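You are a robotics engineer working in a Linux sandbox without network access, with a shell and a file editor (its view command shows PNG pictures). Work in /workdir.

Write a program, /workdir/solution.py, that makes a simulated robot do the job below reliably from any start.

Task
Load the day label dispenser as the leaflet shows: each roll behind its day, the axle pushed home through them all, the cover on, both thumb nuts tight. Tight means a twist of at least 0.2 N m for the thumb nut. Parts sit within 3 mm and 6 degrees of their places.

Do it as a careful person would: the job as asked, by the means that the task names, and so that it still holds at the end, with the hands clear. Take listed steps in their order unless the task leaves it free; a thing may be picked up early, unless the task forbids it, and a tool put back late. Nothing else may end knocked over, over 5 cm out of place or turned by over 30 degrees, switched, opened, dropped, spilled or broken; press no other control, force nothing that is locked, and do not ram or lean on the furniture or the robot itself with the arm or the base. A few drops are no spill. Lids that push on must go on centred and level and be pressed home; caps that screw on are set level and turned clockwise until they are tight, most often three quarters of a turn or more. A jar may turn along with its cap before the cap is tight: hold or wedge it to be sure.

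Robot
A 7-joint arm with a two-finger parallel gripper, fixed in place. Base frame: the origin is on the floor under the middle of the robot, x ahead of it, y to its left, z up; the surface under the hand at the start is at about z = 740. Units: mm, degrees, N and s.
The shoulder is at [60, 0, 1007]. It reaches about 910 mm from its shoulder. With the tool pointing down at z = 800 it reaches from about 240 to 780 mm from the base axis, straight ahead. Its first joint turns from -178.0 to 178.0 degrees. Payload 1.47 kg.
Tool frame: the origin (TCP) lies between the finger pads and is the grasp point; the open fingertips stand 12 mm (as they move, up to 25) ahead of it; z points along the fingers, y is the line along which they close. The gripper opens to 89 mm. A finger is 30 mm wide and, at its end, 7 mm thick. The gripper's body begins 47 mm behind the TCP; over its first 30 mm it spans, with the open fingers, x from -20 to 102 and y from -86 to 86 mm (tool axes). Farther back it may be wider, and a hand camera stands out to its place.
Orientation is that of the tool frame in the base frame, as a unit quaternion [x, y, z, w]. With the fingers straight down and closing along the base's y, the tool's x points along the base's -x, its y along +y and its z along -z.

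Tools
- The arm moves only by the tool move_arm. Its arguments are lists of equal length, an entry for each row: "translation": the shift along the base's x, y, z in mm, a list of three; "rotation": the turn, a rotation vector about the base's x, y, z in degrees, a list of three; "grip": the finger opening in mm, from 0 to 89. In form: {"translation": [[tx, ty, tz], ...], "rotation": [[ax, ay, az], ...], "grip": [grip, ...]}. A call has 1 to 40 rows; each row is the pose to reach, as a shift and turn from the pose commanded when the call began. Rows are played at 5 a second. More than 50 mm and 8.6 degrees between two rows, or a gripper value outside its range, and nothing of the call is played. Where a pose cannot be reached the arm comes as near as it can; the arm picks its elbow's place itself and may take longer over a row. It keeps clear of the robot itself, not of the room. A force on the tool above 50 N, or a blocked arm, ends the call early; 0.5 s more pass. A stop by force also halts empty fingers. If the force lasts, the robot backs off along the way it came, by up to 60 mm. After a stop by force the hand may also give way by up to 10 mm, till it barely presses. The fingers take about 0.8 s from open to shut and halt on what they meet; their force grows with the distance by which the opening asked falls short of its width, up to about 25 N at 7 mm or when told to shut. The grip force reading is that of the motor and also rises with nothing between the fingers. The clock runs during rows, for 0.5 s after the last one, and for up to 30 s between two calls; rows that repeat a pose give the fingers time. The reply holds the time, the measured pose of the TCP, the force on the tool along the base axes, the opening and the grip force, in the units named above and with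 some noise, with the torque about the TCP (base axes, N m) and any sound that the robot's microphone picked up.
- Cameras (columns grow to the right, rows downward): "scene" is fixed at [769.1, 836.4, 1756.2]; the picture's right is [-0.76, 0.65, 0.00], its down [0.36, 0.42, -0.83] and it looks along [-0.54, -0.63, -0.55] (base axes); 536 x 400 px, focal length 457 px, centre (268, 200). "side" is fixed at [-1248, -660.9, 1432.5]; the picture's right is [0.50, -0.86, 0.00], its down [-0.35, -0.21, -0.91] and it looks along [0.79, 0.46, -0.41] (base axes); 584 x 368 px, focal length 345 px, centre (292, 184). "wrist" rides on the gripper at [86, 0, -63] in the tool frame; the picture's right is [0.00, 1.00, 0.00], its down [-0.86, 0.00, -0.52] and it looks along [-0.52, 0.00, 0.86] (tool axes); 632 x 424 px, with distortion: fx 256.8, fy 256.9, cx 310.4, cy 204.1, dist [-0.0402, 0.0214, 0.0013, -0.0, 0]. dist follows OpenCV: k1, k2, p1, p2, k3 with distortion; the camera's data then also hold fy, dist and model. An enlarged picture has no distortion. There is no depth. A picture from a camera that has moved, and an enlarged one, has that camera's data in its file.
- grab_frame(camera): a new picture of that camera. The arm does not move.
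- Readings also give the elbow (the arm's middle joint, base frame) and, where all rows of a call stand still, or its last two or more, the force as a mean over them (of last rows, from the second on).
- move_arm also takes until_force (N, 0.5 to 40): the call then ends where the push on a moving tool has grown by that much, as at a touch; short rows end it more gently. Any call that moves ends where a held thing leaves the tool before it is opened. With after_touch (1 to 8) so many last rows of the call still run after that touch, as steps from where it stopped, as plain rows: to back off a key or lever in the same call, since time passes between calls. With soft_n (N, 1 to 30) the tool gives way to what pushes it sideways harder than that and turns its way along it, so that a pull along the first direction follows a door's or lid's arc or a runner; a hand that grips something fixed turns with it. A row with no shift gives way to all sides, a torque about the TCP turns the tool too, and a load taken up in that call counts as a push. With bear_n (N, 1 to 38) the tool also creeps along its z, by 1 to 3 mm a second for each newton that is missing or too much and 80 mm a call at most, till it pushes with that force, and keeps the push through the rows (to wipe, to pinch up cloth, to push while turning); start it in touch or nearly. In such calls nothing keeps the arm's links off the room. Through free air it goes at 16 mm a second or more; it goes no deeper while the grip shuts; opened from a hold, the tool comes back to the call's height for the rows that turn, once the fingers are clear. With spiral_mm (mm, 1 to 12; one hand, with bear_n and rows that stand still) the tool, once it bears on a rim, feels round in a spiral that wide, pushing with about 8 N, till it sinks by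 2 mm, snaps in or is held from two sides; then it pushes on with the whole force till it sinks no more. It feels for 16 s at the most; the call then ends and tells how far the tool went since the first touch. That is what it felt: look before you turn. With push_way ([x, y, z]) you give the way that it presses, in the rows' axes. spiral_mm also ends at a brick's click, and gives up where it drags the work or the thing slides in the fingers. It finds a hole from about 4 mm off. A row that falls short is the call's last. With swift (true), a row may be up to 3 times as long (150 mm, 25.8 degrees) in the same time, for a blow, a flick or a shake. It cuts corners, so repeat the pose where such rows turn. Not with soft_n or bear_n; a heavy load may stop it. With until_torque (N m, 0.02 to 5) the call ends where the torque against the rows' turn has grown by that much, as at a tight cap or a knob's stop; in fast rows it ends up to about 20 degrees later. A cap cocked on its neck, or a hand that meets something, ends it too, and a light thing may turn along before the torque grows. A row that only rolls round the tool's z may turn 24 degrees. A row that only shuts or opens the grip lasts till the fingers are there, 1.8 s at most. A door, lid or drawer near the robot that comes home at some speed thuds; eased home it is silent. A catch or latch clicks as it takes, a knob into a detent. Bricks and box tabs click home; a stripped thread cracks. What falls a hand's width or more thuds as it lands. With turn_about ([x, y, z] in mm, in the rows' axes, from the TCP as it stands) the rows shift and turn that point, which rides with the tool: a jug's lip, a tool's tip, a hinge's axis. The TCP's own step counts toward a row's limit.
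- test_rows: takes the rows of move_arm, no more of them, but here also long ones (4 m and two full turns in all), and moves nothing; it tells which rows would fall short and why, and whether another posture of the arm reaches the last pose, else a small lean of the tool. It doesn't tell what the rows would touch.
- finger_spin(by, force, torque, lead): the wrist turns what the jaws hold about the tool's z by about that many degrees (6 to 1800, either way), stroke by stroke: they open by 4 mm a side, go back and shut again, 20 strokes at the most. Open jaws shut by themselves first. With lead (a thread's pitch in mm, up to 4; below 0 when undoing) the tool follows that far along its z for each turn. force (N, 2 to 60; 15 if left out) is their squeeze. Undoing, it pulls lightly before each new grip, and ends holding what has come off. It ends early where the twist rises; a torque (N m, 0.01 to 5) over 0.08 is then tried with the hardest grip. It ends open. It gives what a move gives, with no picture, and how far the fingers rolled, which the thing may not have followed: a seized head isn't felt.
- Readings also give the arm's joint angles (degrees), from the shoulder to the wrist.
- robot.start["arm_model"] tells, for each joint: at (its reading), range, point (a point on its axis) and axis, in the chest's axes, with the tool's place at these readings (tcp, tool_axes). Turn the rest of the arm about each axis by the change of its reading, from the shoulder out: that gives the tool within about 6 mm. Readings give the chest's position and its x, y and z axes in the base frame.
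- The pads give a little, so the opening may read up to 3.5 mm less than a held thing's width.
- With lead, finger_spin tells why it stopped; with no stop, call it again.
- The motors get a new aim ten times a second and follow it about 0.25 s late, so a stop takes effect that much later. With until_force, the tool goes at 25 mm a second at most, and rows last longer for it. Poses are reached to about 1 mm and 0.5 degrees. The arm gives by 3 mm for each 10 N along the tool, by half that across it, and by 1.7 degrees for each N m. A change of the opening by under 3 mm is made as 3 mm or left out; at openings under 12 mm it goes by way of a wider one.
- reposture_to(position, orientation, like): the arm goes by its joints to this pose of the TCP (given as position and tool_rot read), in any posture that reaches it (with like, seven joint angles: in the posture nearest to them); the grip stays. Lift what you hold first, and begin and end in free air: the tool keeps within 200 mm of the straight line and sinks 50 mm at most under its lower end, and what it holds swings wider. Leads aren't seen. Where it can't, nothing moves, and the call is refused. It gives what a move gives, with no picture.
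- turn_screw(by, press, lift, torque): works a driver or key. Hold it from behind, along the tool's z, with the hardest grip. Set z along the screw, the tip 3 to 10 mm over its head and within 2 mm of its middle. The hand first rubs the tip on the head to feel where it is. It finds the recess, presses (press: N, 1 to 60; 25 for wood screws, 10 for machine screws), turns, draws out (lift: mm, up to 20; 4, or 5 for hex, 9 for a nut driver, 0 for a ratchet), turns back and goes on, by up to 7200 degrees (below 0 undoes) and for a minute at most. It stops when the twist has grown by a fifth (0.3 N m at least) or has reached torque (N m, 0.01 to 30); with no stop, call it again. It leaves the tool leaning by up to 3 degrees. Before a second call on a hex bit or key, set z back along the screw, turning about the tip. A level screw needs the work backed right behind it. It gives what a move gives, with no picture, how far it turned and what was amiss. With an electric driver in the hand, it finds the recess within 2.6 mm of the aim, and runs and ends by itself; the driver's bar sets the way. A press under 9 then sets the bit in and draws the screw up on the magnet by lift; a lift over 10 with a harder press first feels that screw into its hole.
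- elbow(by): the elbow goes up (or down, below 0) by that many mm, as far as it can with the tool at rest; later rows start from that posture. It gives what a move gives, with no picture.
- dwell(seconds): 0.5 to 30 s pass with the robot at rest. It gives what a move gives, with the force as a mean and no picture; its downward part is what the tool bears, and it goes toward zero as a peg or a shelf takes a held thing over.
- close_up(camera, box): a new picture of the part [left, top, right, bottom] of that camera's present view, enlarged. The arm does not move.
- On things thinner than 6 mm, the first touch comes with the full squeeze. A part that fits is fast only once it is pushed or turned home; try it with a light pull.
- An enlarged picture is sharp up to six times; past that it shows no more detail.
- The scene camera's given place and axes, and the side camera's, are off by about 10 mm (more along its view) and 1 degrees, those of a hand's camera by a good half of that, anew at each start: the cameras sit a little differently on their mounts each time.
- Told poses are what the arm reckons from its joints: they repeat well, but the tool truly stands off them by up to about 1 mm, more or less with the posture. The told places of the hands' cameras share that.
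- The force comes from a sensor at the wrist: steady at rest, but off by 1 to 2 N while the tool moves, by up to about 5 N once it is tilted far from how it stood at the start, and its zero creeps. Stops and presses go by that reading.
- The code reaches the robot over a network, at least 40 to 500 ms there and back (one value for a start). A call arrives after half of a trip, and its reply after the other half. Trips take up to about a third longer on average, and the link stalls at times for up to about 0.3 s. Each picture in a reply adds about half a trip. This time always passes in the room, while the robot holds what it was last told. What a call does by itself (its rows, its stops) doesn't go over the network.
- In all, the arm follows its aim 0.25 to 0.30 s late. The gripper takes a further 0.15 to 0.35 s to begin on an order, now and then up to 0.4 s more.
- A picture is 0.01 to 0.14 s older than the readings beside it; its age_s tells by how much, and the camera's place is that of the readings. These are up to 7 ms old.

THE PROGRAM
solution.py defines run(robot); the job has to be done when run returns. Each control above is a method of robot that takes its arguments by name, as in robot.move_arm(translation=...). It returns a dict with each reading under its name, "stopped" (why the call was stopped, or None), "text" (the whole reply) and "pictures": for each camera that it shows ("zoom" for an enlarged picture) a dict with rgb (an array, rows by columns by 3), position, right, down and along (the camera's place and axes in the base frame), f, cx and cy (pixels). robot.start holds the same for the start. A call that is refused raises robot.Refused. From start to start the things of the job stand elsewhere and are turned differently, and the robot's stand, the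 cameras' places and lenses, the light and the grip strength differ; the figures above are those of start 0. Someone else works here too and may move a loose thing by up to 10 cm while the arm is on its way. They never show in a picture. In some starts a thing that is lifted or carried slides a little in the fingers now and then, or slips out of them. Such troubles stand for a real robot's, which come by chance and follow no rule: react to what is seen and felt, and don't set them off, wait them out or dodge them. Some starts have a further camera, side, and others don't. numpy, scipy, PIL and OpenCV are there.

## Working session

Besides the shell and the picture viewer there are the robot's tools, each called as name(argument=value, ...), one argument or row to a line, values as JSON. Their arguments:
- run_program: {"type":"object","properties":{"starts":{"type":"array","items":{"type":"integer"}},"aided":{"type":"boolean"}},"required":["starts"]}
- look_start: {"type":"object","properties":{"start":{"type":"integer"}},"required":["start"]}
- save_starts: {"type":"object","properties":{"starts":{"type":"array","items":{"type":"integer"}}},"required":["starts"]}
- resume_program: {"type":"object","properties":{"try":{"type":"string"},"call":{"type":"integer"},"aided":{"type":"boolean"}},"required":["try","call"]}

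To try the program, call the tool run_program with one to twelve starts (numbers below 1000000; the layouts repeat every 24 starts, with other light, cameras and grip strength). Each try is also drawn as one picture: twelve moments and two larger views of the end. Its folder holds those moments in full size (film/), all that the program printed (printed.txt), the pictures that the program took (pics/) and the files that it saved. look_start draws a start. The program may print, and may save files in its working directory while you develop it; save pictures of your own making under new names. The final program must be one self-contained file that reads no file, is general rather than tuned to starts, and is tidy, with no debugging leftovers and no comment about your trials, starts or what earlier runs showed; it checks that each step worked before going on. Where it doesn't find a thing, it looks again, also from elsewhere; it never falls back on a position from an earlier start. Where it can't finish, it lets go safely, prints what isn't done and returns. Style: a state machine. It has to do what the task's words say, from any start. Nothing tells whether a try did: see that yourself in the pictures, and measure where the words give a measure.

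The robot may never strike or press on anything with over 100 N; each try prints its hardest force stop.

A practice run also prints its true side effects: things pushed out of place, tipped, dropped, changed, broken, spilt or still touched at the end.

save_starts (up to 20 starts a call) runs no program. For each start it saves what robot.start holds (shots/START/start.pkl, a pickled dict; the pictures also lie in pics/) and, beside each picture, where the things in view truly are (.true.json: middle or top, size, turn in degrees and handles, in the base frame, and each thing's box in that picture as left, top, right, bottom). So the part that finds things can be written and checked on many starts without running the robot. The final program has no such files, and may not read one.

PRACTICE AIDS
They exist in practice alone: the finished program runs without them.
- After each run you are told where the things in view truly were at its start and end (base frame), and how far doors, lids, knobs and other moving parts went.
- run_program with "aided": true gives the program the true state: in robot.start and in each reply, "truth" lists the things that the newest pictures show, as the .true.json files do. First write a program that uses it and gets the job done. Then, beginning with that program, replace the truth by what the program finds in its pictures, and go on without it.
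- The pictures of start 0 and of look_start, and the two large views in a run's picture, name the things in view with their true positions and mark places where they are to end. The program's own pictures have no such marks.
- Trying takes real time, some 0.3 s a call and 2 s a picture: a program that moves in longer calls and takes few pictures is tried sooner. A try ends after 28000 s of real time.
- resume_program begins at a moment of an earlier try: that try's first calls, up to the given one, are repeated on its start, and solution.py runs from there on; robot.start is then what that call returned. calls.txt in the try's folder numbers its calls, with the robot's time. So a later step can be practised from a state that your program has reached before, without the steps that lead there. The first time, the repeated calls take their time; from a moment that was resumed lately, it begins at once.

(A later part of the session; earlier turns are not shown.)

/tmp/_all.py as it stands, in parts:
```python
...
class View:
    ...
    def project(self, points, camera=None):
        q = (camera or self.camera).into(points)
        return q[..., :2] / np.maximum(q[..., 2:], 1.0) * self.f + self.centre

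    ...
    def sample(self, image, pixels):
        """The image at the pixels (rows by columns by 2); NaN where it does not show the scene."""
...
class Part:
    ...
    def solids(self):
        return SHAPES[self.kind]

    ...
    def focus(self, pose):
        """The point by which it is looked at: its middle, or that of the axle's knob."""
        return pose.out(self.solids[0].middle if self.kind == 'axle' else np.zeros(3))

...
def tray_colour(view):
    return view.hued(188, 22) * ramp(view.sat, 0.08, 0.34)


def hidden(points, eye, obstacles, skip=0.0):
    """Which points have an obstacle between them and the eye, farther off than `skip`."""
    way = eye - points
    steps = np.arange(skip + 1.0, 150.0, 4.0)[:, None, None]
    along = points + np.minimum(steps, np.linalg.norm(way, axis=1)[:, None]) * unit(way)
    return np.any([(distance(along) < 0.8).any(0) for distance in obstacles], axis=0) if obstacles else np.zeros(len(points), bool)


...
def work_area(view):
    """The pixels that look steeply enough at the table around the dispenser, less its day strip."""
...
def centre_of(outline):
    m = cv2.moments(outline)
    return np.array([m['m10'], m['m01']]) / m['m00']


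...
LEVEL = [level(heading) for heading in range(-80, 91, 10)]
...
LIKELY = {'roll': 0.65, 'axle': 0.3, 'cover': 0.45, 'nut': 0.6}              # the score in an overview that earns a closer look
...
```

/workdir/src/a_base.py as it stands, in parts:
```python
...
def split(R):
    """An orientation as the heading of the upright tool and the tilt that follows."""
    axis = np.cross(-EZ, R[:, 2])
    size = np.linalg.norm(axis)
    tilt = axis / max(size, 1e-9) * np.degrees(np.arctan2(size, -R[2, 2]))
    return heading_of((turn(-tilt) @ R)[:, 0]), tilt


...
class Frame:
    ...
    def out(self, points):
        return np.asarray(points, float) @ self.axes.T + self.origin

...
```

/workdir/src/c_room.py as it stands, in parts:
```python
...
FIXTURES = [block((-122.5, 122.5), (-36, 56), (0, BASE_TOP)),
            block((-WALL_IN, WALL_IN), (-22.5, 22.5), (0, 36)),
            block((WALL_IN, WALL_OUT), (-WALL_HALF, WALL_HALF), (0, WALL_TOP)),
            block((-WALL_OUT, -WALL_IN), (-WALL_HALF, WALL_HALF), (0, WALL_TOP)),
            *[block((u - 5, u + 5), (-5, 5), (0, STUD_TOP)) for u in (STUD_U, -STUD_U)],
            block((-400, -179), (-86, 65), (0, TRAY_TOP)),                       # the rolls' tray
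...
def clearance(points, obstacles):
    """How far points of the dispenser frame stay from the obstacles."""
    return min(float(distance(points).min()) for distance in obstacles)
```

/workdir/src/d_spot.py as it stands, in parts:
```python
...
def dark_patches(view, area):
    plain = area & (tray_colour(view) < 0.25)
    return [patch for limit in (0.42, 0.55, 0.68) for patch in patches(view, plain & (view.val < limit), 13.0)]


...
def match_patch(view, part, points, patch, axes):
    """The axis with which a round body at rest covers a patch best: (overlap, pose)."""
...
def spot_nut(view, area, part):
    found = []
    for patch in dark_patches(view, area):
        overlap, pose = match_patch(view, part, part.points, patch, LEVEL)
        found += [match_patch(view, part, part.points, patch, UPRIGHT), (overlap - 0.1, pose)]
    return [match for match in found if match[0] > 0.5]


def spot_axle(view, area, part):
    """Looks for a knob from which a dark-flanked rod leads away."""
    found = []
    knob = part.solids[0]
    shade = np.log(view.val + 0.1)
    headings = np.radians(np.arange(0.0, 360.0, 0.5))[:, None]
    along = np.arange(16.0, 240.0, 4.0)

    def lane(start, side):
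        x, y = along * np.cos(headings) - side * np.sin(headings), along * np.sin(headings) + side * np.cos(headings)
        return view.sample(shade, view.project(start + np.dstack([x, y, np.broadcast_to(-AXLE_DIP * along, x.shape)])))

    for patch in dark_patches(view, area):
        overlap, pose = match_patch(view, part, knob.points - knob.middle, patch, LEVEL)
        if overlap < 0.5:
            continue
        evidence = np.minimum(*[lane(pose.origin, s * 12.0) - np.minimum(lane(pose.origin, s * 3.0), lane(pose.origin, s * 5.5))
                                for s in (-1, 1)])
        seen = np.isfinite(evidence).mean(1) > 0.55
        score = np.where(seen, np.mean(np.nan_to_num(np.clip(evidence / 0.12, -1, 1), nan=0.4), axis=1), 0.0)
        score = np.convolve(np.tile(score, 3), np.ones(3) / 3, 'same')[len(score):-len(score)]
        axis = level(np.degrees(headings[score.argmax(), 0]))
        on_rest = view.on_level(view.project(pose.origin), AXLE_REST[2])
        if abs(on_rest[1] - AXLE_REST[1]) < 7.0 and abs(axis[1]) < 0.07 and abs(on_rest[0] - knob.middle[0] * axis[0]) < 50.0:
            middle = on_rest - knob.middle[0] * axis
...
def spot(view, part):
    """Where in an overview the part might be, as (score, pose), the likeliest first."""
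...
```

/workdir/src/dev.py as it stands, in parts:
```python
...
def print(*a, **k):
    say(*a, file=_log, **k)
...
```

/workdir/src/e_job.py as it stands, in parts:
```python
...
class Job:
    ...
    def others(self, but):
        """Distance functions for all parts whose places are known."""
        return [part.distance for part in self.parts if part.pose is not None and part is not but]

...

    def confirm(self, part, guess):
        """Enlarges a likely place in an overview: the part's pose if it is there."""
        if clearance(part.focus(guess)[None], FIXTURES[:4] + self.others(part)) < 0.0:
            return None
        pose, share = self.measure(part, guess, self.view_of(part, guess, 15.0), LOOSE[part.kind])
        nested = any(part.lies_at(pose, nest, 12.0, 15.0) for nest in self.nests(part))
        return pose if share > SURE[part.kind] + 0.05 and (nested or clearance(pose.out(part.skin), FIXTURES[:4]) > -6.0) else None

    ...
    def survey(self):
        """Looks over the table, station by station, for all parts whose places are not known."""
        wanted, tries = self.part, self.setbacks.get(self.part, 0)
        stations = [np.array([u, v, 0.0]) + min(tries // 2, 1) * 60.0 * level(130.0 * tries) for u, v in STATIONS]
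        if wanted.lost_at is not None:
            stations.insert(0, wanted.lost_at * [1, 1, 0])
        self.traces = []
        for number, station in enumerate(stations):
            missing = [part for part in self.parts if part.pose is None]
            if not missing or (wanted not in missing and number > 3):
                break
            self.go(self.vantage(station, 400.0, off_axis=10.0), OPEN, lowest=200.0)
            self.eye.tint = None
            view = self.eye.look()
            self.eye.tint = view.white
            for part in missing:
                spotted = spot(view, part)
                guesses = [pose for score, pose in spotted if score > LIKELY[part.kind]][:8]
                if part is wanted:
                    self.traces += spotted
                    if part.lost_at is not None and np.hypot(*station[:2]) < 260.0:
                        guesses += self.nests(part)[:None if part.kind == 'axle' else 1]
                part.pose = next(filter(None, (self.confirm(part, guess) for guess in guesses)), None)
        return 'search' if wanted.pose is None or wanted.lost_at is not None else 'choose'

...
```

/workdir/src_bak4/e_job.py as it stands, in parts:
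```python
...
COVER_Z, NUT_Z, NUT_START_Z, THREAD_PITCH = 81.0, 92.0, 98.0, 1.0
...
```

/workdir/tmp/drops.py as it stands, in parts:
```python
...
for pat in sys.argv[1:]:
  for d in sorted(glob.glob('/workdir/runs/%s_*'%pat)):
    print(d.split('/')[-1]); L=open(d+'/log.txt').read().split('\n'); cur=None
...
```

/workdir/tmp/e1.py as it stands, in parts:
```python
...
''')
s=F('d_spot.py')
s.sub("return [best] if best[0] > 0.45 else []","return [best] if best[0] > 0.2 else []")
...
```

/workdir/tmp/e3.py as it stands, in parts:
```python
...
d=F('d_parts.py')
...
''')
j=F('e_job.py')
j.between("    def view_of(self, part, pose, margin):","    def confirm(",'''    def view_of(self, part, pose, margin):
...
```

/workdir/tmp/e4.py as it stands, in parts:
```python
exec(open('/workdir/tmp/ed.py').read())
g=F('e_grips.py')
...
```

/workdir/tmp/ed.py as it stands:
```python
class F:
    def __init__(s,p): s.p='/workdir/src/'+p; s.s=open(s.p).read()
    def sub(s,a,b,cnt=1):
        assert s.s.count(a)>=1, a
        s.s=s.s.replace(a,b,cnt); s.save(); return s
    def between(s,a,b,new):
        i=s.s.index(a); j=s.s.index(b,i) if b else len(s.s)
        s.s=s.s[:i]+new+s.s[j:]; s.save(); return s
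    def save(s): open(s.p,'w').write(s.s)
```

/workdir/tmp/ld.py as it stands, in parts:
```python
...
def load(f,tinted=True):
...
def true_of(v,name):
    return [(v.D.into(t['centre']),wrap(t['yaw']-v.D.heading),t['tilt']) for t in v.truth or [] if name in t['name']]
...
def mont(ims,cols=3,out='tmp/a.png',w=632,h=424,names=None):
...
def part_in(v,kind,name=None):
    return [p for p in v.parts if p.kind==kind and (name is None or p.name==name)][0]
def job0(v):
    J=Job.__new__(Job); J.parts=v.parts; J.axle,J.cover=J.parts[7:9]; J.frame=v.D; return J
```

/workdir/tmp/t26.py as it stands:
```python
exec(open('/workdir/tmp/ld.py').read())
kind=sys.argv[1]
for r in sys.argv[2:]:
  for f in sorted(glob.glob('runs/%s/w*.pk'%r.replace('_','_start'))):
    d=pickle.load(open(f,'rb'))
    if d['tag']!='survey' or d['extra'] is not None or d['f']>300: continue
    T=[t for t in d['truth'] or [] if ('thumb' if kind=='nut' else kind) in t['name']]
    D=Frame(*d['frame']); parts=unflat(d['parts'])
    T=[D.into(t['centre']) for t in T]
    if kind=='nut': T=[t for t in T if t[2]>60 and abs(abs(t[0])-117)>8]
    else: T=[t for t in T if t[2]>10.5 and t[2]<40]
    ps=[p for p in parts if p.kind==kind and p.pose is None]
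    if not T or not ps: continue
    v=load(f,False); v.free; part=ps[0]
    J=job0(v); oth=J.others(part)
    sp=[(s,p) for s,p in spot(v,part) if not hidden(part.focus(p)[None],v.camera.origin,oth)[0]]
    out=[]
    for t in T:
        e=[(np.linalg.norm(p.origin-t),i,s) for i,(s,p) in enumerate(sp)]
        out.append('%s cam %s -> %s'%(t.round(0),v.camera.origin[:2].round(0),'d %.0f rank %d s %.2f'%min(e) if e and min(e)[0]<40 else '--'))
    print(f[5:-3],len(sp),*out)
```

```bash
cd /workdir && python3 tmp/t26.py axle 041_3 041_7 041_12 041_20 042_3 042_7 042_10 042_16 042_20 042_5 | cut -c1-120 | awk '{k=$1; sub(/\/w.*/,"",k); key=k $3 $4 $5; if (n[key]++<5) print}' | head -70
```

```text
041_start3/w0226 2 [-236.   31.   20.] cam [-254.  -11.] -> --
041_start3/w0233 1 [-236.   31.   20.] cam [-268.   29.] -> --
041_start3/w0236 0 [-236.   31.   20.] cam [-37. 159.] -> --
041_start3/w0246 1 [-236.   31.   20.] cam [ 43. -81.] -> --
041_start3/w0258 0 [-236.   31.   20.] cam [-287.  220.] -> --
041_start7/w0167 0 [-226.  -47.   13.] cam [-254.    5.] -> --
041_start7/w0172 0 [-226.  -47.   13.] cam [-268.   44.] -> --
041_start7/w0175 1 [-226.  -47.   13.] cam [-38. 173.] -> --
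041_start7/w0187 0 [-226.  -47.   13.] cam [ 42. -66.] -> --
041_start7/w0197 0 [-226.  -47.   13.] cam [-288.  234.] -> --
042_start3/w0169 2 [-198.   35.   21.] cam [-253.  -11.] -> --
042_start3/w0176 1 [-198.   35.   21.] cam [-267.   29.] -> --
042_start3/w0181 1 [-198.   35.   21.] cam [-37. 160.] -> --
042_start3/w0193 2 [-198.   35.   21.] cam [ 43. -81.] -> --
042_start3/w0212 3 [-198.   35.   21.] cam [-26.  96.] -> --
042_start7/w0167 1 [-218.  -13.   13.] cam [-254.    5.] -> --
042_start7/w0173 0 [-218.  -13.   13.] cam [-268.   43.] -> --
042_start7/w0176 1 [-218.  -13.   13.] cam [-37. 172.] -> --
042_start7/w0188 1 [-218.  -13.   13.] cam [ 42. -65.] -> --
042_start7/w0199 0 [-218.  -13.   13.] cam [-288.  234.] -> --
042_start10/w0165 1 [-189.  114.   12.] cam [-262.   -4.] -> --
042_start10/w0171 1 [-189.  114.   12.] cam [-276.   36.] -> d 4 rank 0 s 0.63
042_start10/w0201 2 [-223.   89.   12.] cam [-236.   46.] -> d 4 rank 0 s 0.44
042_start10/w0229 1 [-238.   81.   12.] cam [-247.   27.] -> --
042_start10/w0243 0 [-238.   81.   12.] cam [-276.   37.] -> --
042_start10/w0245 2 [-238.   81.   12.] cam [-46. 167.] -> --
042_start10/w0257 1 [-238.   81.   12.] cam [ 34. -73.] -> --
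042_start10/w0268 0 [-238.   81.   12.] cam [-296.  227.] -> --
042_start16/w0168 6 [  2. 130.  14.] cam [-121.   -7.] -> d 7 rank 4 s 0.43
042_start5/w0198 1 [-173.  110.   12.] cam [-272.   -3.] -> d 5 rank 0 s 0.80
```

```bash
cd /workdir && cat > /tmp/v.py <<'E'
exec(open('/workdir/tmp/ld.py').read())
mont([load('runs/%s.pk'%f,False) for f in sys.argv[1:]],cols=2)
E
python3 /tmp/v.py 041_start3/w0226 042_start7/w0167 042_start3/w0169 042_start10/w0229
```

```text
(no output)
```

View /workdir/tmp/a.png

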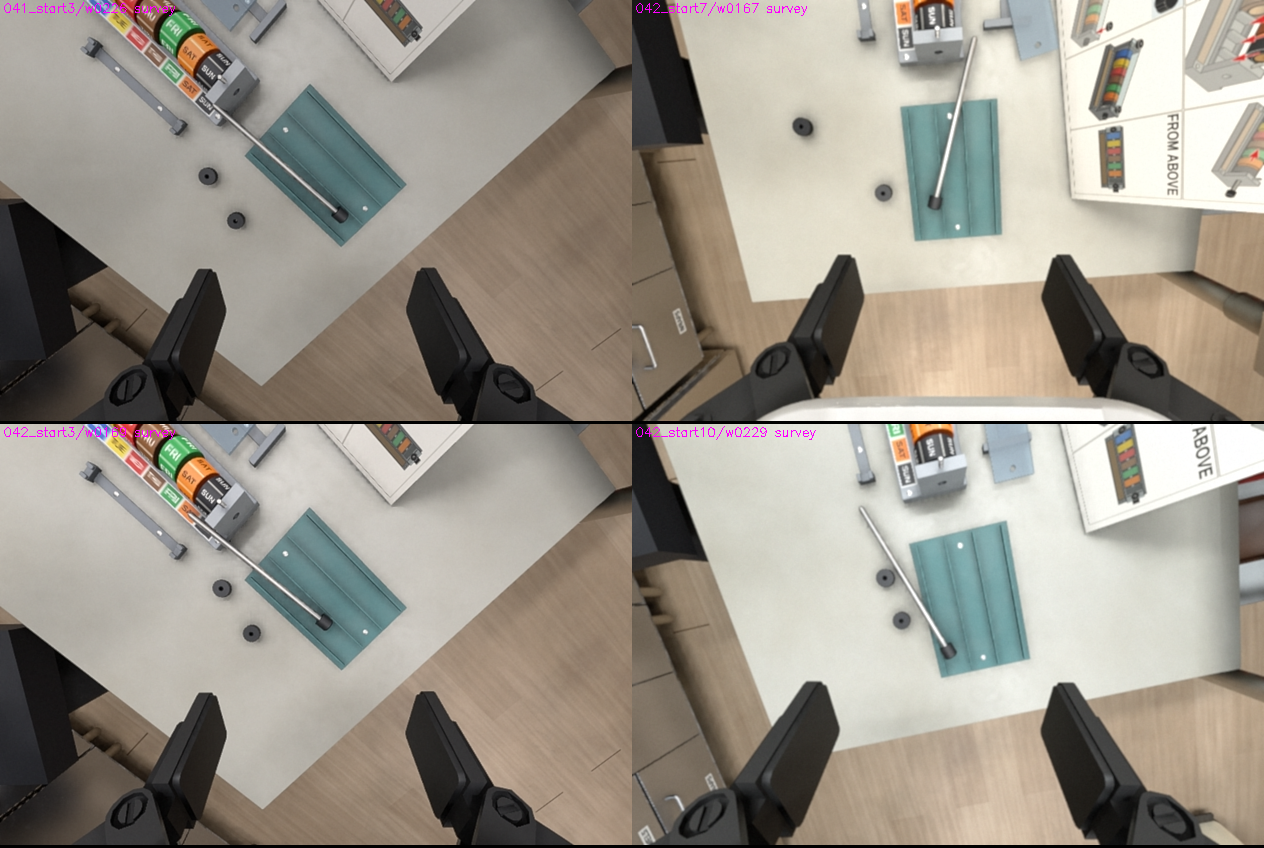

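```bash
cd /workdir && python3 - <<'E'
exec(open('/workdir/tmp/ed.py').read())
S=F('d_spot.py')
S.sub('"""Looks for a knob from which a dark-flanked rod leads away."""','"""Looks for a knob from which a rod leads away: dark-flanked on the table, colourless on the tray."""')
S.sub("    shade = np.log(view.val + 0.1)\n","    shade, teal = np.log(view.val + 0.1), tray_colour(view)\n")
S.sub("    def lane(start, side):","    def lane(image, start, side):")
S.sub("return view.sample(shade, view.project(start","return view.sample(image, view.project(start")
S.sub('''    for patch in dark_patches(view, area):
        overlap, pose = match_patch(view, part, knob''','''    def flank(start, side):
        darker = lane(shade, start, side * 12.0) - np.minimum(lane(shade, start, side * 3.0), lane(shade, start, side * 5.5))
        return np.maximum(darker, 0.3 * (lane(teal, start, side * 12.0) - lane(teal, start, 0.0)) - 0.06)

    for patch in dark_patches(view, area):
        overlap, pose = match_patch(view, part, knob''')
S.between("        evidence = np.minimum(*[lane","        seen =","        evidence = np.minimum(flank(pose.origin, -1), flank(pose.origin, 1))\n")
J=F('e_job.py')
J.sub('''                spotted = spot(view, part)
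''','''                spotted = [(score, pose) for score, pose in spot(view, part) if self.plausible(part, pose, view)]
''')
J.sub('''    def confirm(self, part, guess):
        """Enlarges a likely place in an overview: the part's pose if it is there."""
        if clearance(part.focus(guess)[None], FIXTURES[:4] + self.others(part)) < 0.0:
            return None
''','''    def plausible(self, part, guess, view):
        """Whether the part could lie at the guess and be seen there."""
        point = part.focus(guess)[None]
        return (clearance(point, FIXTURES[:4] + self.others(part)) > 0.0 and (point[0, 2] < COVER_Z or self.cover.done)
                and not hidden(point, view.camera.origin, self.others(part))[0])

    def confirm(self, part, guess):
        """Enlarges a likely place in an overview: the part's pose if it is there."""
''')
E
python3 tmp/t26.py axle 041_3 041_7 041_12 041_20 042_3 042_7 042_10 042_16 042_20 042_5 | cut -c1-120 | awk '{k=$1; sub(/\/w.*/,"",k); key=k $3 $4 $5; if (n[key]++<5) print}' | head -70; ls tmp/*.py | tr '\n' ' '
```

```text
041_start3/w0226 3 [-236.   31.   20.] cam [-254.  -11.] -> d 12 rank 0 s 0.88
041_start3/w0233 2 [-236.   31.   20.] cam [-268.   29.] -> d 12 rank 0 s 0.86
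041_start3/w0236 0 [-236.   31.   20.] cam [-37. 159.] -> --
041_start3/w0246 1 [-236.   31.   20.] cam [ 43. -81.] -> --
041_start3/w0258 1 [-236.   31.   20.] cam [-287.  220.] -> d 13 rank 0 s 0.79
041_start7/w0167 0 [-226.  -47.   13.] cam [-254.    5.] -> --
041_start7/w0172 0 [-226.  -47.   13.] cam [-268.   44.] -> --
041_start7/w0175 1 [-226.  -47.   13.] cam [-38. 173.] -> --
041_start7/w0187 0 [-226.  -47.   13.] cam [ 42. -66.] -> --
041_start7/w0197 0 [-226.  -47.   13.] cam [-288.  234.] -> --
042_start3/w0169 3 [-198.   35.   21.] cam [-253.  -11.] -> d 13 rank 0 s 0.82
042_start3/w0176 2 [-198.   35.   21.] cam [-267.   29.] -> d 13 rank 0 s 0.79
042_start3/w0181 1 [-198.   35.   21.] cam [-37. 160.] -> --
042_start3/w0193 2 [-198.   35.   21.] cam [ 43. -81.] -> --
042_start3/w0212 4 [-198.   35.   21.] cam [-26.  96.] -> --
042_start7/w0167 1 [-218.  -13.   13.] cam [-254.    5.] -> --
042_start7/w0173 0 [-218.  -13.   13.] cam [-268.   43.] -> --
042_start7/w0176 1 [-218.  -13.   13.] cam [-37. 172.] -> --
042_start7/w0188 1 [-218.  -13.   13.] cam [ 42. -65.] -> --
042_start7/w0199 0 [-218.  -13.   13.] cam [-288.  234.] -> --
042_start10/w0165 1 [-189.  114.   12.] cam [-262.   -4.] -> --
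042_start10/w0171 1 [-189.  114.   12.] cam [-276.   36.] -> d 4 rank 0 s 0.83
042_start10/w0201 2 [-223.   89.   12.] cam [-236.   46.] -> d 4 rank 0 s 0.74
042_start10/w0229 1 [-238.   81.   12.] cam [-247.   27.] -> --
042_start10/w0243 0 [-238.   81.   12.] cam [-276.   37.] -> --
042_start10/w0245 2 [-238.   81.   12.] cam [-46. 167.] -> --
042_start10/w0257 1 [-238.   81.   12.] cam [ 34. -73.] -> --
042_start10/w0268 1 [-238.   81.   12.] cam [-296.  227.] -> d 6 rank 0 s 0.87
042_start16/w0168 6 [  2. 130.  14.] cam [-121.   -7.] -> d 7 rank 3 s 0.52
042_start5/w0198 1 [-173.  110.   12.] cam [-272.   -3.] -> d 5 rank 0 s 0.93
tmp/a.py tmp/ba.py tmp/drops.py tmp/e1.py tmp/e2.py tmp/e3.py tmp/e4.py tmp/ed.py tmp/lay.py tmp/ld.py tmp/meas.py tmp/mm.py tmp/mont.py tmp/names.py tmp/o1.py tmp/o2.py tmp/rep.py tmp/s.py tmp/s2.py tmp/slides.py tmp/t1.py tmp/t10.py tmp/t11.py tmp/t12.py tmp/t13.py tmp/t14.py tmp/t15.py tmp/t16.py tmp/t17.py tmp/t18.py tmp/t19.py tmp/t2.py tmp/t20.py tmp/t21.py tmp/t22.py tmp/t23.py tmp/t24.py tmp/t25.py tmp/t26.py tmp/t3.py tmp/t4.py tmp/t5.py tmp/t6.py tmp/t7.py tmp/t8.py tmp/t9.py tmp/t_fit.py tmp/t_plan.py tmp/t_spot.py tmp/tr.py 
```

```bash
cd /workdir && cat > /tmp/v.py <<'E'
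exec(open('/workdir/tmp/ld.py').read())
ims=[]
for f,c in (('042_start7/w0167',(303,200)),('042_start10/w0229',(316,226)),('041_start3/w0226',(340,213))):
    v=load('runs/%s.pk'%f,False); sl=(slice(c[1]-25,c[1]+25),slice(c[0]-25,c[0]+25))
    area=work_area(v); part=part_in(v,'axle'); knob=part.solids[0]
    ims+=[v.rgb[sl],v.val[sl],tray_colour(v)[sl],(area&(tray_colour(v)<0.25)&(v.val<0.42))[sl].astype(float)]
    print(f, v.val[c[1],c[0]], v.val[c[1],c[0]+20], v.sat[c[1],c[0]],[(centre_of(p).round(0),round(match_patch(v,part,knob.points-knob.middle,p,LEVEL)[0],2)) for p in dark_patches(v,area) if np.abs(centre_of(p)-c).max()<20])
mont(ims,cols=4,w=200,h=200)
E
python3 /tmp/v.py
```

```text
042_start7/w0167 0.47514167 0.76340103 0.10007331 [(array([303., 203.]), 0.47), (array([303., 203.]), 0.47)]
042_start10/w0229 0.48435736 0.66461855 0.08199669 [(array([316., 227.]), 0.47), (array([316., 227.]), 0.47)]
041_start3/w0226 0.40531996 0.7198076 0.103642605 [(array([340., 215.]), 0.47), (array([340., 215.]), 0.52)]
```

View /workdir/tmp/a.png

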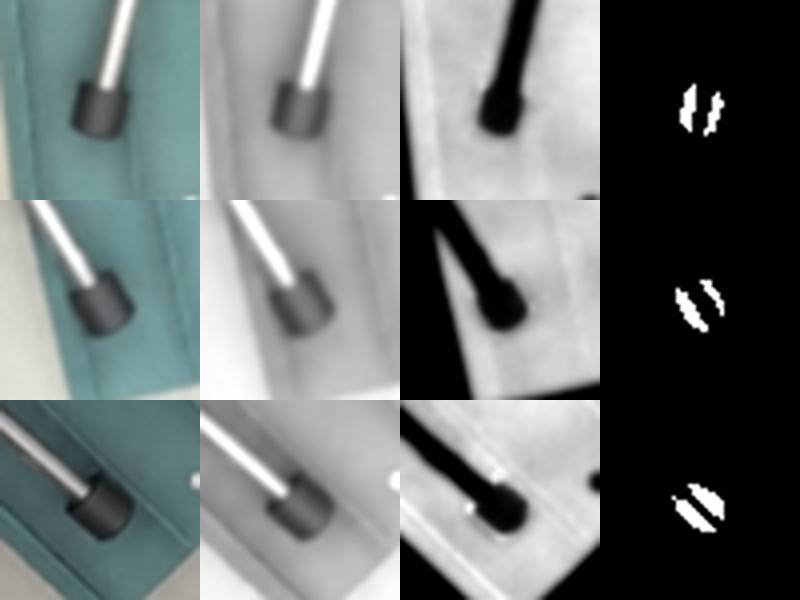

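```bash
cd /workdir && sed -i 's/plain = area & (tray_colour(view) < 0.25)/plain = area \& (tray_colour(view) < 0.6)/' src/d_spot.py && python3 tmp/t26.py axle 041_3 041_7 042_3 042_7 042_10 | cut -c1-120 | awk '{k=$1; sub(/\/w.*/,"",k); key=k $3 $4 $5; if (n[key]++<3) print}' | head -70; cat tmp/t_spot.py | head -40
```

```text
041_start3/w0226 3 [-236.   31.   20.] cam [-254.  -11.] -> d 12 rank 0 s 0.89
041_start3/w0233 2 [-236.   31.   20.] cam [-268.   29.] -> d 12 rank 0 s 0.86
041_start3/w0236 1 [-236.   31.   20.] cam [-37. 159.] -> d 13 rank 0 s 0.83
041_start7/w0167 1 [-226.  -47.   13.] cam [-254.    5.] -> d 5 rank 0 s 0.96
041_start7/w0172 1 [-226.  -47.   13.] cam [-268.   44.] -> d 5 rank 0 s 0.94
041_start7/w0175 0 [-226.  -47.   13.] cam [-38. 173.] -> --
042_start3/w0169 3 [-198.   35.   21.] cam [-253.  -11.] -> d 13 rank 0 s 0.84
042_start3/w0176 2 [-198.   35.   21.] cam [-267.   29.] -> d 13 rank 0 s 0.79
042_start3/w0181 3 [-198.   35.   21.] cam [-37. 160.] -> d 15 rank 0 s 0.74
042_start7/w0167 2 [-218.  -13.   13.] cam [-254.    5.] -> d 4 rank 0 s 0.87
042_start7/w0173 1 [-218.  -13.   13.] cam [-268.   43.] -> d 4 rank 0 s 0.91
042_start7/w0176 0 [-218.  -13.   13.] cam [-37. 172.] -> --
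042_start10/w0165 2 [-189.  114.   12.] cam [-262.   -4.] -> d 4 rank 0 s 0.77
042_start10/w0171 1 [-189.  114.   12.] cam [-276.   36.] -> d 3 rank 0 s 0.83
042_start10/w0201 2 [-223.   89.   12.] cam [-236.   46.] -> d 5 rank 0 s 0.74
042_start10/w0229 2 [-238.   81.   12.] cam [-247.   27.] -> d 5 rank 0 s 0.70
042_start10/w0243 1 [-238.   81.   12.] cam [-276.   37.] -> d 4 rank 0 s 0.72
042_start10/w0245 0 [-238.   81.   12.] cam [-46. 167.] -> --
exec(open('tmp/ld.py').read())
# coarse spot on the full survey view, fit on the zoomed survey view
for r in sorted(glob.glob('runs/00[67]_*')):
    V=views(r,'survey')
    for v,z in ((V[0],V[1]),(V[2],V[3])):
        t0=time.time(); s=r[5:]+' '
        for kind,name,key in [('roll',n,n+' label') for n in DAYS]+[('axle','axle','axle'),('cover','cover','cover'),('nut','nut','thumb')]:
            part=Part(kind,name); T=true_of(v,key); s+=' | '+name[:3]
            for g in spot(v,part)[:4]:
                px=z.project(part.around(g,0)); inz=(px.min()>0 and (px.max(0)<[632,424]).all())
                p,q=fit_outline(part,g,[z if inz else v],(8,8,3,3,3,6) if kind!='axle' else (8,8,2,.1,.5,2),(8,4,2,1.5),FIXTURES[:-1],pivot=g.out([-121,0,0]) if kind=='axle' else None)
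                e=min([np.linalg.norm(p.origin-t[0]) for t in T]+[999])
                s+=' %s%.0f:%.0f%s'%('' if inz else '~',q*100,e,'f' if kind in('roll','nut') and abs(p.axes[2,0])>.7 else '')
        print(s,'%.1fs'%(time.time()-t0))
```

```bash
cd /workdir && cat > tmp/t27.py <<'E'
exec(open('/workdir/tmp/ld.py').read())
tot={}
for r in sys.argv[1:]:
 for run in sorted(glob.glob('runs/%s_*'%r)):
  fs=[f for f in sorted(glob.glob(run+'/w*.pk'))[:60] if (lambda d:d['tag']=='survey' and d['extra'] is None and d['f']<300)(pickle.load(open(f,'rb')))][:3]
  for f in fs:
    v=load(f,False); J=job0(v)
    for part in v.parts[7:10]:
        if part.kind=='cover': continue
        for p in v.parts: p.pose=None
        T=[t[0] for t in true_of(v,'thumb' if part.kind=='nut' else 'axle')]
        sp=[(s,p) for s,p in spot(v,part) if J.plausible(part,p,v) and s>LIKELY[part.kind]]
        hit=[min([np.linalg.norm(p.origin-t) for t in T]+[99])<15 for s,p in sp]
        a=tot.setdefault(part.kind,[0,0,0,0]); a[0]+=len(T); a[1]+=sum(hit); a[2]+=len(hit)-sum(hit); a[3]+=(hit.index(True) if any(hit) else 0)
print(tot)
E
python3 tmp/t27.py 035 036; sed -i 's/tray_colour(view) < 0.6)/tray_colour(view) < 0.25)/' src/d_spot.py; python3 tmp/t27.py 035 036;  sed -i 's/tray_colour(view) < 0.25)/tray_colour(view) < 0.6)/' src/d_spot.py;  sed -n 197,505p runs/042_start3/log.txt | grep "EXAMINE\|TROUBLE\|TRUE axle\|MEASURE.*axle" | cut -c1-150 | tail -32; echo; grep -A400 "DROP axle" runs/042_start20/log.txt | grep -v "TRUE\|CHECKP\|SWIV" | cut -c1-150 | tail -50
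```

```text
{'axle': [23, np.int64(16), np.int64(83), 4], 'nut': [46, np.int64(92), np.int64(110), 4]}
{'axle': [23, np.int64(16), np.int64(66), 4], 'nut': [46, np.int64(92), np.int64(84), 4]}
  MEASURE w0391 axle q 0.66 [-42.3 103.9  17. ] moved [-1.8  0.1  0. ] [ 0.  -0.   0.2] h 2.2 z 0.0 err [156.   69.   -3.7] true yaw -175.1 tilt 168
  MEASURE w0392 axle q 0.00 [-12.5   0.   46. ] moved [0. 0. 0.] [0. 0. 0.] h 0.0 z 0.0 err [185.8 -34.9  25.2] true yaw -175.1 tilt 168
  MEASURE w0393 axle q 0.16 [-24.6  -0.2  46. ] moved [ 2.9 -0.2 -0. ] [-0.  0.  0.] h 0.0 z -0.0 err [173.7 -35.   25.2] true yaw -175.1 tilt 168
  MEASURE w0394 axle q 0.22 [-47.1   2.1  46. ] moved [-4.6  2.1  0. ] [ 0.  0. -0.] h -0.0 z -0.0 err [151.2 -32.8  25.3] true yaw -175.1 tilt 168
  MEASURE w0395 axle q 0.30 [-56.1   2.1  46. ] moved [ 1.4  2.1 -0. ] [-0.  0.  0.] h 0.0 z -0.0 err [142.2 -32.8  25.2] true yaw -175.1 tilt 168
  MEASURE w0396 axle q 0.25 [-72.2   2.1  46. ] moved [ 0.3  2.1 -0. ] [-0.  0.  0.] h 0.0 z -0.0 err [126.1 -32.8  25.2] true yaw -175.1 tilt 168
  MEASURE w0397 axle q 0.26 [-87.3   2.1  46. ] moved [ 0.2  2.1 -0. ] [-0.  0.  0.] h 0.0 z -0.0 err [111.  -32.8  25.2] true yaw -175.1 tilt 168
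  MEASURE w0398 axle q 0.24 [-102.3    2.1   46. ] moved [ 0.2  2.1 -0. ] [ 0. -0. -0.] h -0.0 z 0.0 err [ 96.  -32.8  25.2] true yaw -175.1 tilt 168
  MEASURE w0399 axle q 0.26 [-117.5    2.1   46. ] moved [ 0.   2.1 -0. ] [ 0. -0. -0.] h -0.0 z 0.0 err [ 80.8 -32.8  25.2] true yaw -175.1 tilt 168
  MEASURE w0402 axle q 0.76 [-41.2  96.   17. ] moved [-2.   0.3  0. ] [-0.  0. -0.] h 0.5 z -0.0 err [157.1  61.1  -3.7] true yaw -175.1 tilt 168
  MEASURE w0403 axle q 0.45 [49.  97.4  8.2] moved [-3.5 -1.1  0. ] [-0.   0.  -0.3] h 0.2 z -1.3 err [247.3  62.5 -12.5] true yaw -175.1 tilt 168
  MEASURE w0404 axle q 0.33 [-66.   20.8   8.2] moved [ 6.6 -4.  -0. ] [ 0. -0. -0.] h 91.0 z -1.3 err [132.3 -14.1 -12.6] true yaw -175.1 tilt 168
  MEASURE w0405 axle q 0.00 [-12.5   0.   46. ] moved [0. 0. 0.] [0. 0. 0.] h 0.0 z 0.0 err [185.8 -34.9  25.2] true yaw -175.1 tilt 168
  MEASURE w0406 axle q 0.35 [-27.6  -2.8  46. ] moved [-0.1 -2.8 -0. ] [ 0.  -0.   0.1] h 0.1 z 0.0 err [170.7 -37.7  25.2] true yaw -175.1 tilt 168
  MEASURE w0407 axle q 0.23 [-44.7  -5.4  46. ] moved [-2.2 -5.4  0. ] [ 0.  0. -0.] h -0.0 z -0.0 err [153.6 -40.3  25.3] true yaw -175.1 tilt 168
  MEASURE w0408 axle q 0.23 [-57.6  -5.3  46. ] moved [-0.1 -5.3 -0. ] [-0.  0.  0.] h 0.0 z -0.0 err [140.8 -40.2  25.2] true yaw -175.1 tilt 168
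  MEASURE w0409 axle q 0.23 [-72.5  -5.3  46. ] moved [-0.  -5.3 -0. ] [ 0.  0. -0.] h -0.0 z -0.0 err [125.8 -40.2  25.2] true yaw -175.1 tilt 168
  MEASURE w0410 axle q 0.21 [-87.2  -5.4  46. ] moved [ 0.3 -5.4 -0. ] [ 0.  0. -0.] h -0.0 z -0.0 err [111.1 -40.3  25.2] true yaw -175.1 tilt 168
  MEASURE w0411 axle q 0.30 [-102.5    0.5   46. ] moved [-0.   0.5  0. ] [ 0. -0.  0.] h 0.0 z 0.0 err [ 95.8 -34.3  25.2] true yaw -175.1 tilt 168
  MEASURE w0412 axle q 0.33 [-118.1    0.6   46. ] moved [-0.6  0.6  0. ] [ 0. -0.  0.] h 0.0 z 0.0 err [ 80.2 -34.3  25.2] true yaw -175.1 tilt 168
  MEASURE w0415 axle q 0.50 [-252.8   31.6    8.2] moved [-2.4 -2.3  0. ] [ 0.   0.  -0.2] h -173.7 z -1.3 err [-54.4  -3.3 -12.5] true yaw -175.1 til
  MEASURE w0418 axle q 0.05 [84.3 53.8  8.2] moved [-1.4 -3.1  0. ] [-0.   0.  -0.2] h -1.7 z -1.3 err [282.6  18.9 -12.5] true yaw -175.1 tilt 168
  MEASURE w0421 axle q 0.44 [-53.3  98.6   8.2] moved [-2.  -3.1 -0. ] [-0.  -0.   0.4] h 179.9 z -1.3 err [145.   63.7 -12.6] true yaw -175.1 tilt 16
  MEASURE w0424 axle q 0.86 [-37.4  94.   17. ] moved [-1.6 -1.4  0. ] [-0.   0.  -0.2] h 0.3 z -0.0 err [160.9  59.1  -3.7] true yaw -175.1 tilt 168
  EXAMINE [426, 428, 430] axle q 0.63 [-45.1  98.8  10.7] h 1 tilt 91 err [153.2  63.9 -10.1] true yaw -175.1 tilt 168 0.6s
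  MEASURE w0434 axle q 0.53 [-37.8  97.5  16.6] moved [-0.3  3.5 -0.4] [-0.   0.   0.1] h 0.4 z -0.0 err [160.6  62.6  -4.1] true yaw -175.1 tilt 168
TROUBLE take axle the axle is no longer where it was
  MEASURE w0442 axle q 0.00 [ 7.7 17.1  8.2] moved [0. 0. 0.] [0. 0. 0.] h 179.5 z -1.3 err [206.  -17.8 -12.5] true yaw -175.1 tilt 168
  MEASURE w0443 axle q 0.59 [-43.1  99.7  17. ] moved [-1.6  0.   0. ] [ 0.  -0.   0.1] h 1.1 z 0.0 err [155.2  64.8  -3.7] true yaw -175.1 tilt 168
  MEASURE w0444 axle q 0.81 [-271.5 -233.5    8.2] moved [-1.8  0.1  0. ] [ 0.   0.  -0.3] h -179.3 z -1.3 err [ -73.2 -268.4  -12.5] true yaw -175.1 
  EXAMINE [450, 452, 454] axle q 0.35 [-270.1 -241.4   14. ] h -179 tilt 92 err [ -71.8 -276.3   -6.7] true yaw -175.1 tilt 168 0.7s
TROUBLE take axle the axle cannot be reached where it lies

  MEASURE w0354 axle q 1.39 [-60.6 171.4   7.9] moved [-0.6  1.4 -0.1] [-0.  -0.  -0.1] h 29.9 z -1.3 err [-1.9  2.  -0.2] true yaw -150.1 tilt 169
   [355 t=817.8] 4  p=[-59.  172.7  84.8] F=[ 0.1 -0.3 -0.7] M=[0.02 0.06 0.  ] w=24.4 gf=0.1   
   [356 t=821.6] 14 {'until_force': 5.0} p=[-60.6 172.   29.9] F=[ 0.2 -0.1 -0.8] M=[-0.01  0.08  0.01] w=24.4 gf=0.1   
   [357 t=824.0] 4  p=[-59.4 171.8  30.4] F=[ 0.3 -0.3 -0.3] M=[-0.09  0.3  -0.01] w=9.6 gf=28.4   
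   [358 t=827.4] 6 {'until_force': 15.0} p=[-59.6 172.   90.3] F=[ 0.2  0.1 -2. ] M=[0.   0.02 0.  ] w=9.6 gf=28.4   
Setback: the axle needs a better grip.
STATE set_aside axle t=827
   [359 t=830.8] 12  p=[-58.9 170.3  89.5] F=[ 0.4 -0.1 -2.4] M=[0.01 0.02 0.  ] w=9.6 gf=28.1   
   [360 t=833.9] 10 {'until_force': 3.0} p=[-59.3 170.6  41.3] F=[-0.  -0.3 -2.6] M=[ 0.03 -0.    0.  ] w=9.6 gf=27.9   
   [361 t=837.2] 11 {'until_force': 3.0} p=[-58.5 171.1  30.3] F=[ 0.6 -0.3  0.7] M=[0.01 0.16 0.03] w=9.6 gf=27.5 stopped in row 11: TOUCH  
   [362 t=838.8] 5 {'until_force': 3.0} p=[-58.8 171.1  30.3] F=[ 0.2 -0.3 -0.1] M=[0.01 0.05 0.01] w=9.6 gf=27.5 stopped in row 3: TOUCH  
   [363 t=841.2] 4  p=[-58.9 171.1  30.3] F=[ 0.1 -0.3 -0.8] M=[0.03 0.04 0.02] w=23.2 gf=0.1   
   [364 t=844.6] 6 {'until_force': 10.0} p=[-59.3 170.5  90.2] F=[-0.  -0.5 -0.7] M=[0.05 0.02 0.  ] w=23.2 gf=0.0   
   [365 t=845.9] 1  p=[-59.3 170.5  90.2] F=[ 0.  -0.5 -0.7] M=[0.04 0.03 0.  ] w=23.2 gf=0.0   
STATE take axle t=846
   [366 t=848.6] 7  p=[-71.5 170.4 103.2] F=[ 0.6 -0.2 -1.2] M=[ 0.01  0.07 -0.01] w=40.4 gf=0.0   
  MEASURE w0367 axle q 1.25 [-60.6 171.7   7.7] moved [-0.6  1.7 -0.3] [ 0. -0.  0.] h 0.0 z -1.3 err [-0.9  1.3 -0.4] true yaw 179.9 tilt 169
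   [368 t=851.6] 4  p=[-58.4 172.6  84.2] F=[-0.3 -0.1 -0.6] M=[ 0.02  0.01 -0.01] w=24.4 gf=0.3   
   [369 t=855.4] 14 {'until_force': 5.0} p=[-59.1 172.   29.5] F=[ 0.1 -0.1 -0.4] M=[0.01 0.04 0.01] w=24.4 gf=0.1   
   [370 t=857.6] 4  p=[-59.4 172.1  29.1] F=[-0.  -0.2 -0.3] M=[0.04 0.22 0.01] w=9.6 gf=28.0   
   [371 t=861.1] 6 {'until_force': 15.0} p=[-59.7 172.1  89.3] F=[ 0.1 -0.  -2.4] M=[-0.02  0.02  0.  ] w=9.6 gf=27.8   
Setback: the axle needs a better grip.
STATE set_aside axle t=861
   [372 t=864.5] 12  p=[-59.1 170.8  89.5] F=[ 0.4 -0.1 -2.4] M=[0.03 0.02 0.  ] w=9.6 gf=28.0   
   [373 t=867.5] 10 {'until_force': 3.0} p=[-58.8 171.1  41.7] F=[ 0.4 -0.2 -2.4] M=[0.02 0.06 0.  ] w=9.6 gf=27.8   
   [374 t=870.9] 11 {'until_force': 3.0} p=[-58.6 170.7  29.3] F=[ 0.5 -0.2 -1.8] M=[ 0.09 -0.06 -0.01] w=9.6 gf=28.1 stopped in row 11: TOUCH  
   [375 t=872.5] 4 {'until_force': 3.0} p=[-59.  170.7  29.3] F=[0.6 0.2 0.7] M=[-0.11  0.32 -0.03] w=9.6 gf=28.0 stopped in row 4: TOUCH  
   [376 t=874.7] 4  p=[-59.  170.7  29.3] F=[ 0.1 -0.2 -0.8] M=[ 0.03  0.05 -0.01] w=23.2 gf=0.1   
   [377 t=878.1] 6 {'until_force': 10.0} p=[-59.3 170.7  89.3] F=[ 0.1 -0.1 -1.2] M=[0.   0.06 0.  ] w=23.2 gf=0.1   
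   [378 t=879.4] 1  p=[-59.4 170.8  89.2] F=[ 0.2 -0.2 -1.1] M=[0.01 0.06 0.  ] w=23.2 gf=0.1   
STATE take axle t=879
   [379 t=882.1] 7  p=[-69.8 164.  103.5] F=[ 0.7 -0.  -1.3] M=[0.04 0.09 0.01] w=40.4 gf=0.0   
  MEASURE w0380 axle q 1.40 [-60.7 171.1   7.9] moved [-0.7  1.1 -0.1] [-0.  -0.  -0.1] h 29.9 z -1.3 err [-2.   1.7 -0.2] true yaw -150.1 tilt 169
   [381 t=885.0] 4  p=[-59.  172.5  84.5] F=[ 0.2 -0.3 -1. ] M=[0.05 0.07 0.  ] w=24.4 gf=0.1   
   [382 t=888.9] 14 {'until_force': 5.0} p=[-59.7 172.4  29.8] F=[ 0.6  0.2 -0.8] M=[-0.05  0.12  0.01] w=24.4 gf=0.1   
   [383 t=891.7] 4  p=[-59.5 172.4  30.2] F=[ 0.6  0.1 -0.6] M=[ 0.07 -0.07 -0.01] w=9.6 gf=27.7   
   [384 t=895.1] 6 {'until_force': 15.0} p=[-60.  171.8  89.6] F=[ 0.2 -0.4 -2.5] M=[ 0.06  0.03 -0.01] w=9.6 gf=27.8   
Setback: the axle needs a better grip.
STATE give_up axle t=895
   [385 t=896.7] 3  p=[-60.1 171.8  89.2] F=[ 0.3 -0.4 -2.5] M=[0.05 0.04 0.  ] w=9.6 gf=27.5   
   [386 t=900.2] 8 {'until_force': 10.0} p=[-59.9 172.  149.6] F=[ 0.3 -0.2 -2.5] M=[0.03 0.04 0.  ] w=9.6 gf=27.4   
   [387 t=901.6] elbow {'by': 300.0} p=[-59.9 172.2 149.4] F=[ 0.3 -0.3 -2.6] M=[0.04 0.04 0.  ] w=9.6 gf=28.0  {'out of reach, approached as far as t
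   [388 t=903.8] 6  p=[-59.8 171.9  89.5] F=[ 0.6 -0.4 -2.6] M=[0.04 0.09 0.  ] w=9.6 gf=27.9   
   [389 t=906.8] 10 {'until_force': 3.0} p=[-59.5 171.4  41.4] F=[ 0.8 -0.2 -2.2] M=[0.04 0.11 0.01] w=9.6 gf=28.0   
   [390 t=910.1] 11 {'until_force': 3.0} p=[-59.  172.4  30. ] F=[ 1.1 -0.3 -1.4] M=[ 0.09  0.03 -0.01] w=9.6 gf=27.9 stopped in row 11: TOUCH  
   [391 t=911.8] 5 {'until_force': 3.0} p=[-59.2 172.5  30. ] F=[ 1.3  0.1 -0.5] M=[-0.06  0.31 -0.02] w=9.6 gf=27.5 stopped in row 4: TOUCH  
   [392 t=914.0] 4  p=[-60.  172.1  29.8] F=[ 0.6 -0.2 -1. ] M=[0.02 0.1  0.  ] w=23.2 gf=0.0   
   [393 t=917.5] 6 {'until_force': 10.0} p=[-60.3 172.   89.9] F=[ 0.4 -0.5 -1.2] M=[0.06 0.09 0.  ] w=23.2 gf=0.0   
Not done: axle, cover, MON nut, SUN nut.
END done calls 393 t 917.5 ['axle', 'cover', 'MON nut', 'SUN nut']
```

```bash
cd /workdir && python3 - <<'E'
import glob,re,numpy as np,collections
S=collections.defaultdict(list)
for f in sorted(glob.glob('runs/04[0-2]_*/log.txt')+glob.glob('runs/03[5-9]_*/log.txt')):
    st=''
    for l in open(f):
        if l.startswith('STATE'): st=l.split()[1]
        m=re.match(r'  (MEASURE|EXAMINE) (?:w\d+|\[.*?\]) axle q ([\d.]+) \[(.*?)\].* err \[(.*?)\]',l)
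        if m:
            e=np.linalg.norm([float(x) for x in m.group(4).split()]); p=[float(x) for x in m.group(3).split()]
            S[(f[5:7],m.group(1),st,'bore' if p[2]>35 else 'loose','true' if e<12 else 'false')].append(float(m.group(2)))
for k in sorted(S):
    a=np.sort(S[k]); print(k,len(a),a[:8] if k[-1]=='true' else a[-8:])
E
```

```text
('03', 'MEASURE', 'check', 'bore', 'true') 13 [0.84 0.85 0.88 0.9  0.91 0.91 0.92 1.  ]
('03', 'MEASURE', 'inspect', 'bore', 'true') 10 [0.81 0.84 0.85 0.86 0.88 0.97 1.   1.  ]
('03', 'MEASURE', 'push_axle', 'bore', 'true') 11 [0.78 0.96 0.97 0.97 0.99 0.99 1.   1.  ]
('03', 'MEASURE', 'survey', 'loose', 'false') 5 [0.   0.   0.5  0.54 0.56]
('03', 'MEASURE', 'survey', 'loose', 'true') 19 [0.05 0.93 0.94 0.95 0.96 0.96 0.96 0.99]
('03', 'MEASURE', 'take', 'loose', 'false') 1 [0.66]
('03', 'MEASURE', 'take', 'loose', 'true') 15 [0.83 0.99 0.99 0.99 0.99 0.99 0.99 0.99]
('04', 'EXAMINE', 'search', 'loose', 'false') 15 [0.39 0.43 0.44 0.61 0.63 0.65 0.66 0.71]
('04', 'EXAMINE', 'search', 'loose', 'true') 13 [1.23 1.3  1.38 1.39 1.4  1.41 1.45 1.46]
('04', 'MEASURE', 'check', 'bore', 'true') 7 [0.85 0.96 0.96 1.   1.   1.   1.  ]
('04', 'MEASURE', 'push_axle', 'bore', 'true') 7 [0.22 0.22 1.   1.   1.39 1.44 1.44]
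('04', 'MEASURE', 'survey', 'bore', 'false') 352 [0.45 0.45 0.45 0.46 0.47 0.48 0.54 0.58]
('04', 'MEASURE', 'survey', 'bore', 'true') 1 [0.97]
('04', 'MEASURE', 'survey', 'loose', 'false') 129 [0.85 0.86 0.86 0.86 0.88 0.9  0.98 0.98]
('04', 'MEASURE', 'survey', 'loose', 'true') 69 [0.44 0.51 0.67 0.68 0.7  0.72 0.75 0.77]
('04', 'MEASURE', 'take', 'loose', 'false') 7 [0.49 0.53 0.54 0.63 0.67 0.76 0.84]
('04', 'MEASURE', 'take', 'loose', 'true') 57 [0.73 0.8  0.93 0.99 1.   1.   1.   1.1 ]
```

```bash
cd /workdir && python3 - <<'E'
import glob,re,numpy as np,collections
for f in sorted(glob.glob('runs/04[1-2]_*/log.txt')):
    st='';out=[]
    for l in open(f):
        if l.startswith('STATE'): st=l.split()[1]
        m=re.match(r'  MEASURE (w\d+) axle q ([\d.]+) \[(.*?)\].* h (\S+) z.* err \[(.*?)\]',l)
        if m and st=='survey':
            e=np.linalg.norm([float(x) for x in m.group(5).split()]); p=[float(x) for x in m.group(3).split()]; q=float(m.group(2))
            if p[2]<35 and (e>12 and q>0.8 or e<12): out.append('%s:%s%.2f%s'%(m.group(1)[2:],'T' if e<12 else 'F',q,'' if e<12 else '(%d,%d,h%s)'%(p[0],p[1],m.group(4))))
    print(f[5:-8],*out)
E
```

```text
041_start12 033:T1.55 225:T0.67 226:T1.65 257:T1.07 278:T1.07
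041_start20 032:T1.37 166:T1.64 184:T1.52 201:T1.50 250:T0.98 272:T1.22 317:F0.98(-56,-256,h-19.2) 357:T0.97
041_start3 032:T1.53 179:T1.60 201:T1.23 301:F0.90(-5,-270,h-19.6) 314:F0.84(-250,-205,h-177.7) 334:F0.98(-119,-216,h-2.9)
041_start7 033:T1.35 210:T1.15 221:F0.85(-99,-269,h-15.1) 330:F0.85(-366,-247,h-174.2)
042_start10 032:T1.52 172:T1.27 202:T1.21 283:F0.86(-232,-245,h-176.1) 311:T1.21
042_start16 039:T1.33 171:T1.26 201:T1.14 225:T1.19 252:T1.04
042_start20 032:T1.36 166:T1.70 193:T1.60 246:T1.50 284:T1.30
042_start3 033:T1.55 194:F0.86(-42,93,h-0.3) 273:F0.88(-38,93,h0.1) 424:F0.86(-37,94,h0.3) 444:F0.81(-271,-233,h-179.3)
042_start5 040:T1.64 172:T1.21 199:T1.18
042_start7 033:T1.37
```

```bash
cd /workdir && python3 - <<'E'
import glob,re,numpy as np,collections
S=collections.defaultdict(list)
for f in sorted(glob.glob('runs/04[0-2]_*/log.txt')):
    for l in open(f):
        m=re.match(r'  EXAMINE \[.*?\] (?:\w+ )?(\w+) q ([\d.]+) \[(.*?)\].* err \[(.*?)\]',l)
        if m:
            e=np.linalg.norm([float(x) for x in m.group(4).split()])
            S[(m.group(1),'true' if e<2.5 else 'near' if e<15 else 'false')].append(float(m.group(2)))
for k in sorted(S):
    a=np.sort(S[k]); print(k,len(a),a[:8] if k[-1]!='false' else a[-8:])
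E
```

```text
('axle', 'false') 15 [0.39 0.43 0.44 0.61 0.63 0.65 0.66 0.71]
('axle', 'near') 1 [1.38]
('axle', 'true') 12 [1.23 1.3  1.39 1.4  1.41 1.45 1.46 1.47]
('cover', 'near') 1 [0.87]
('cover', 'true') 29 [0.77 0.79 0.85 0.87 0.88 0.9  0.91 0.91]
('nut', 'false') 71 [0.43 0.44 0.46 0.46 0.47 0.48 0.51 0.59]
('nut', 'near') 9 [0.52 0.62 0.65 0.65 0.66 0.74 0.74 0.8 ]
('nut', 'true') 17 [0.61 0.68 0.74 0.81 0.85 0.95 0.96 0.96]
('roll', 'true') 21 [0.55 0.63 0.69 0.71 0.73 0.73 0.74 0.81]
```

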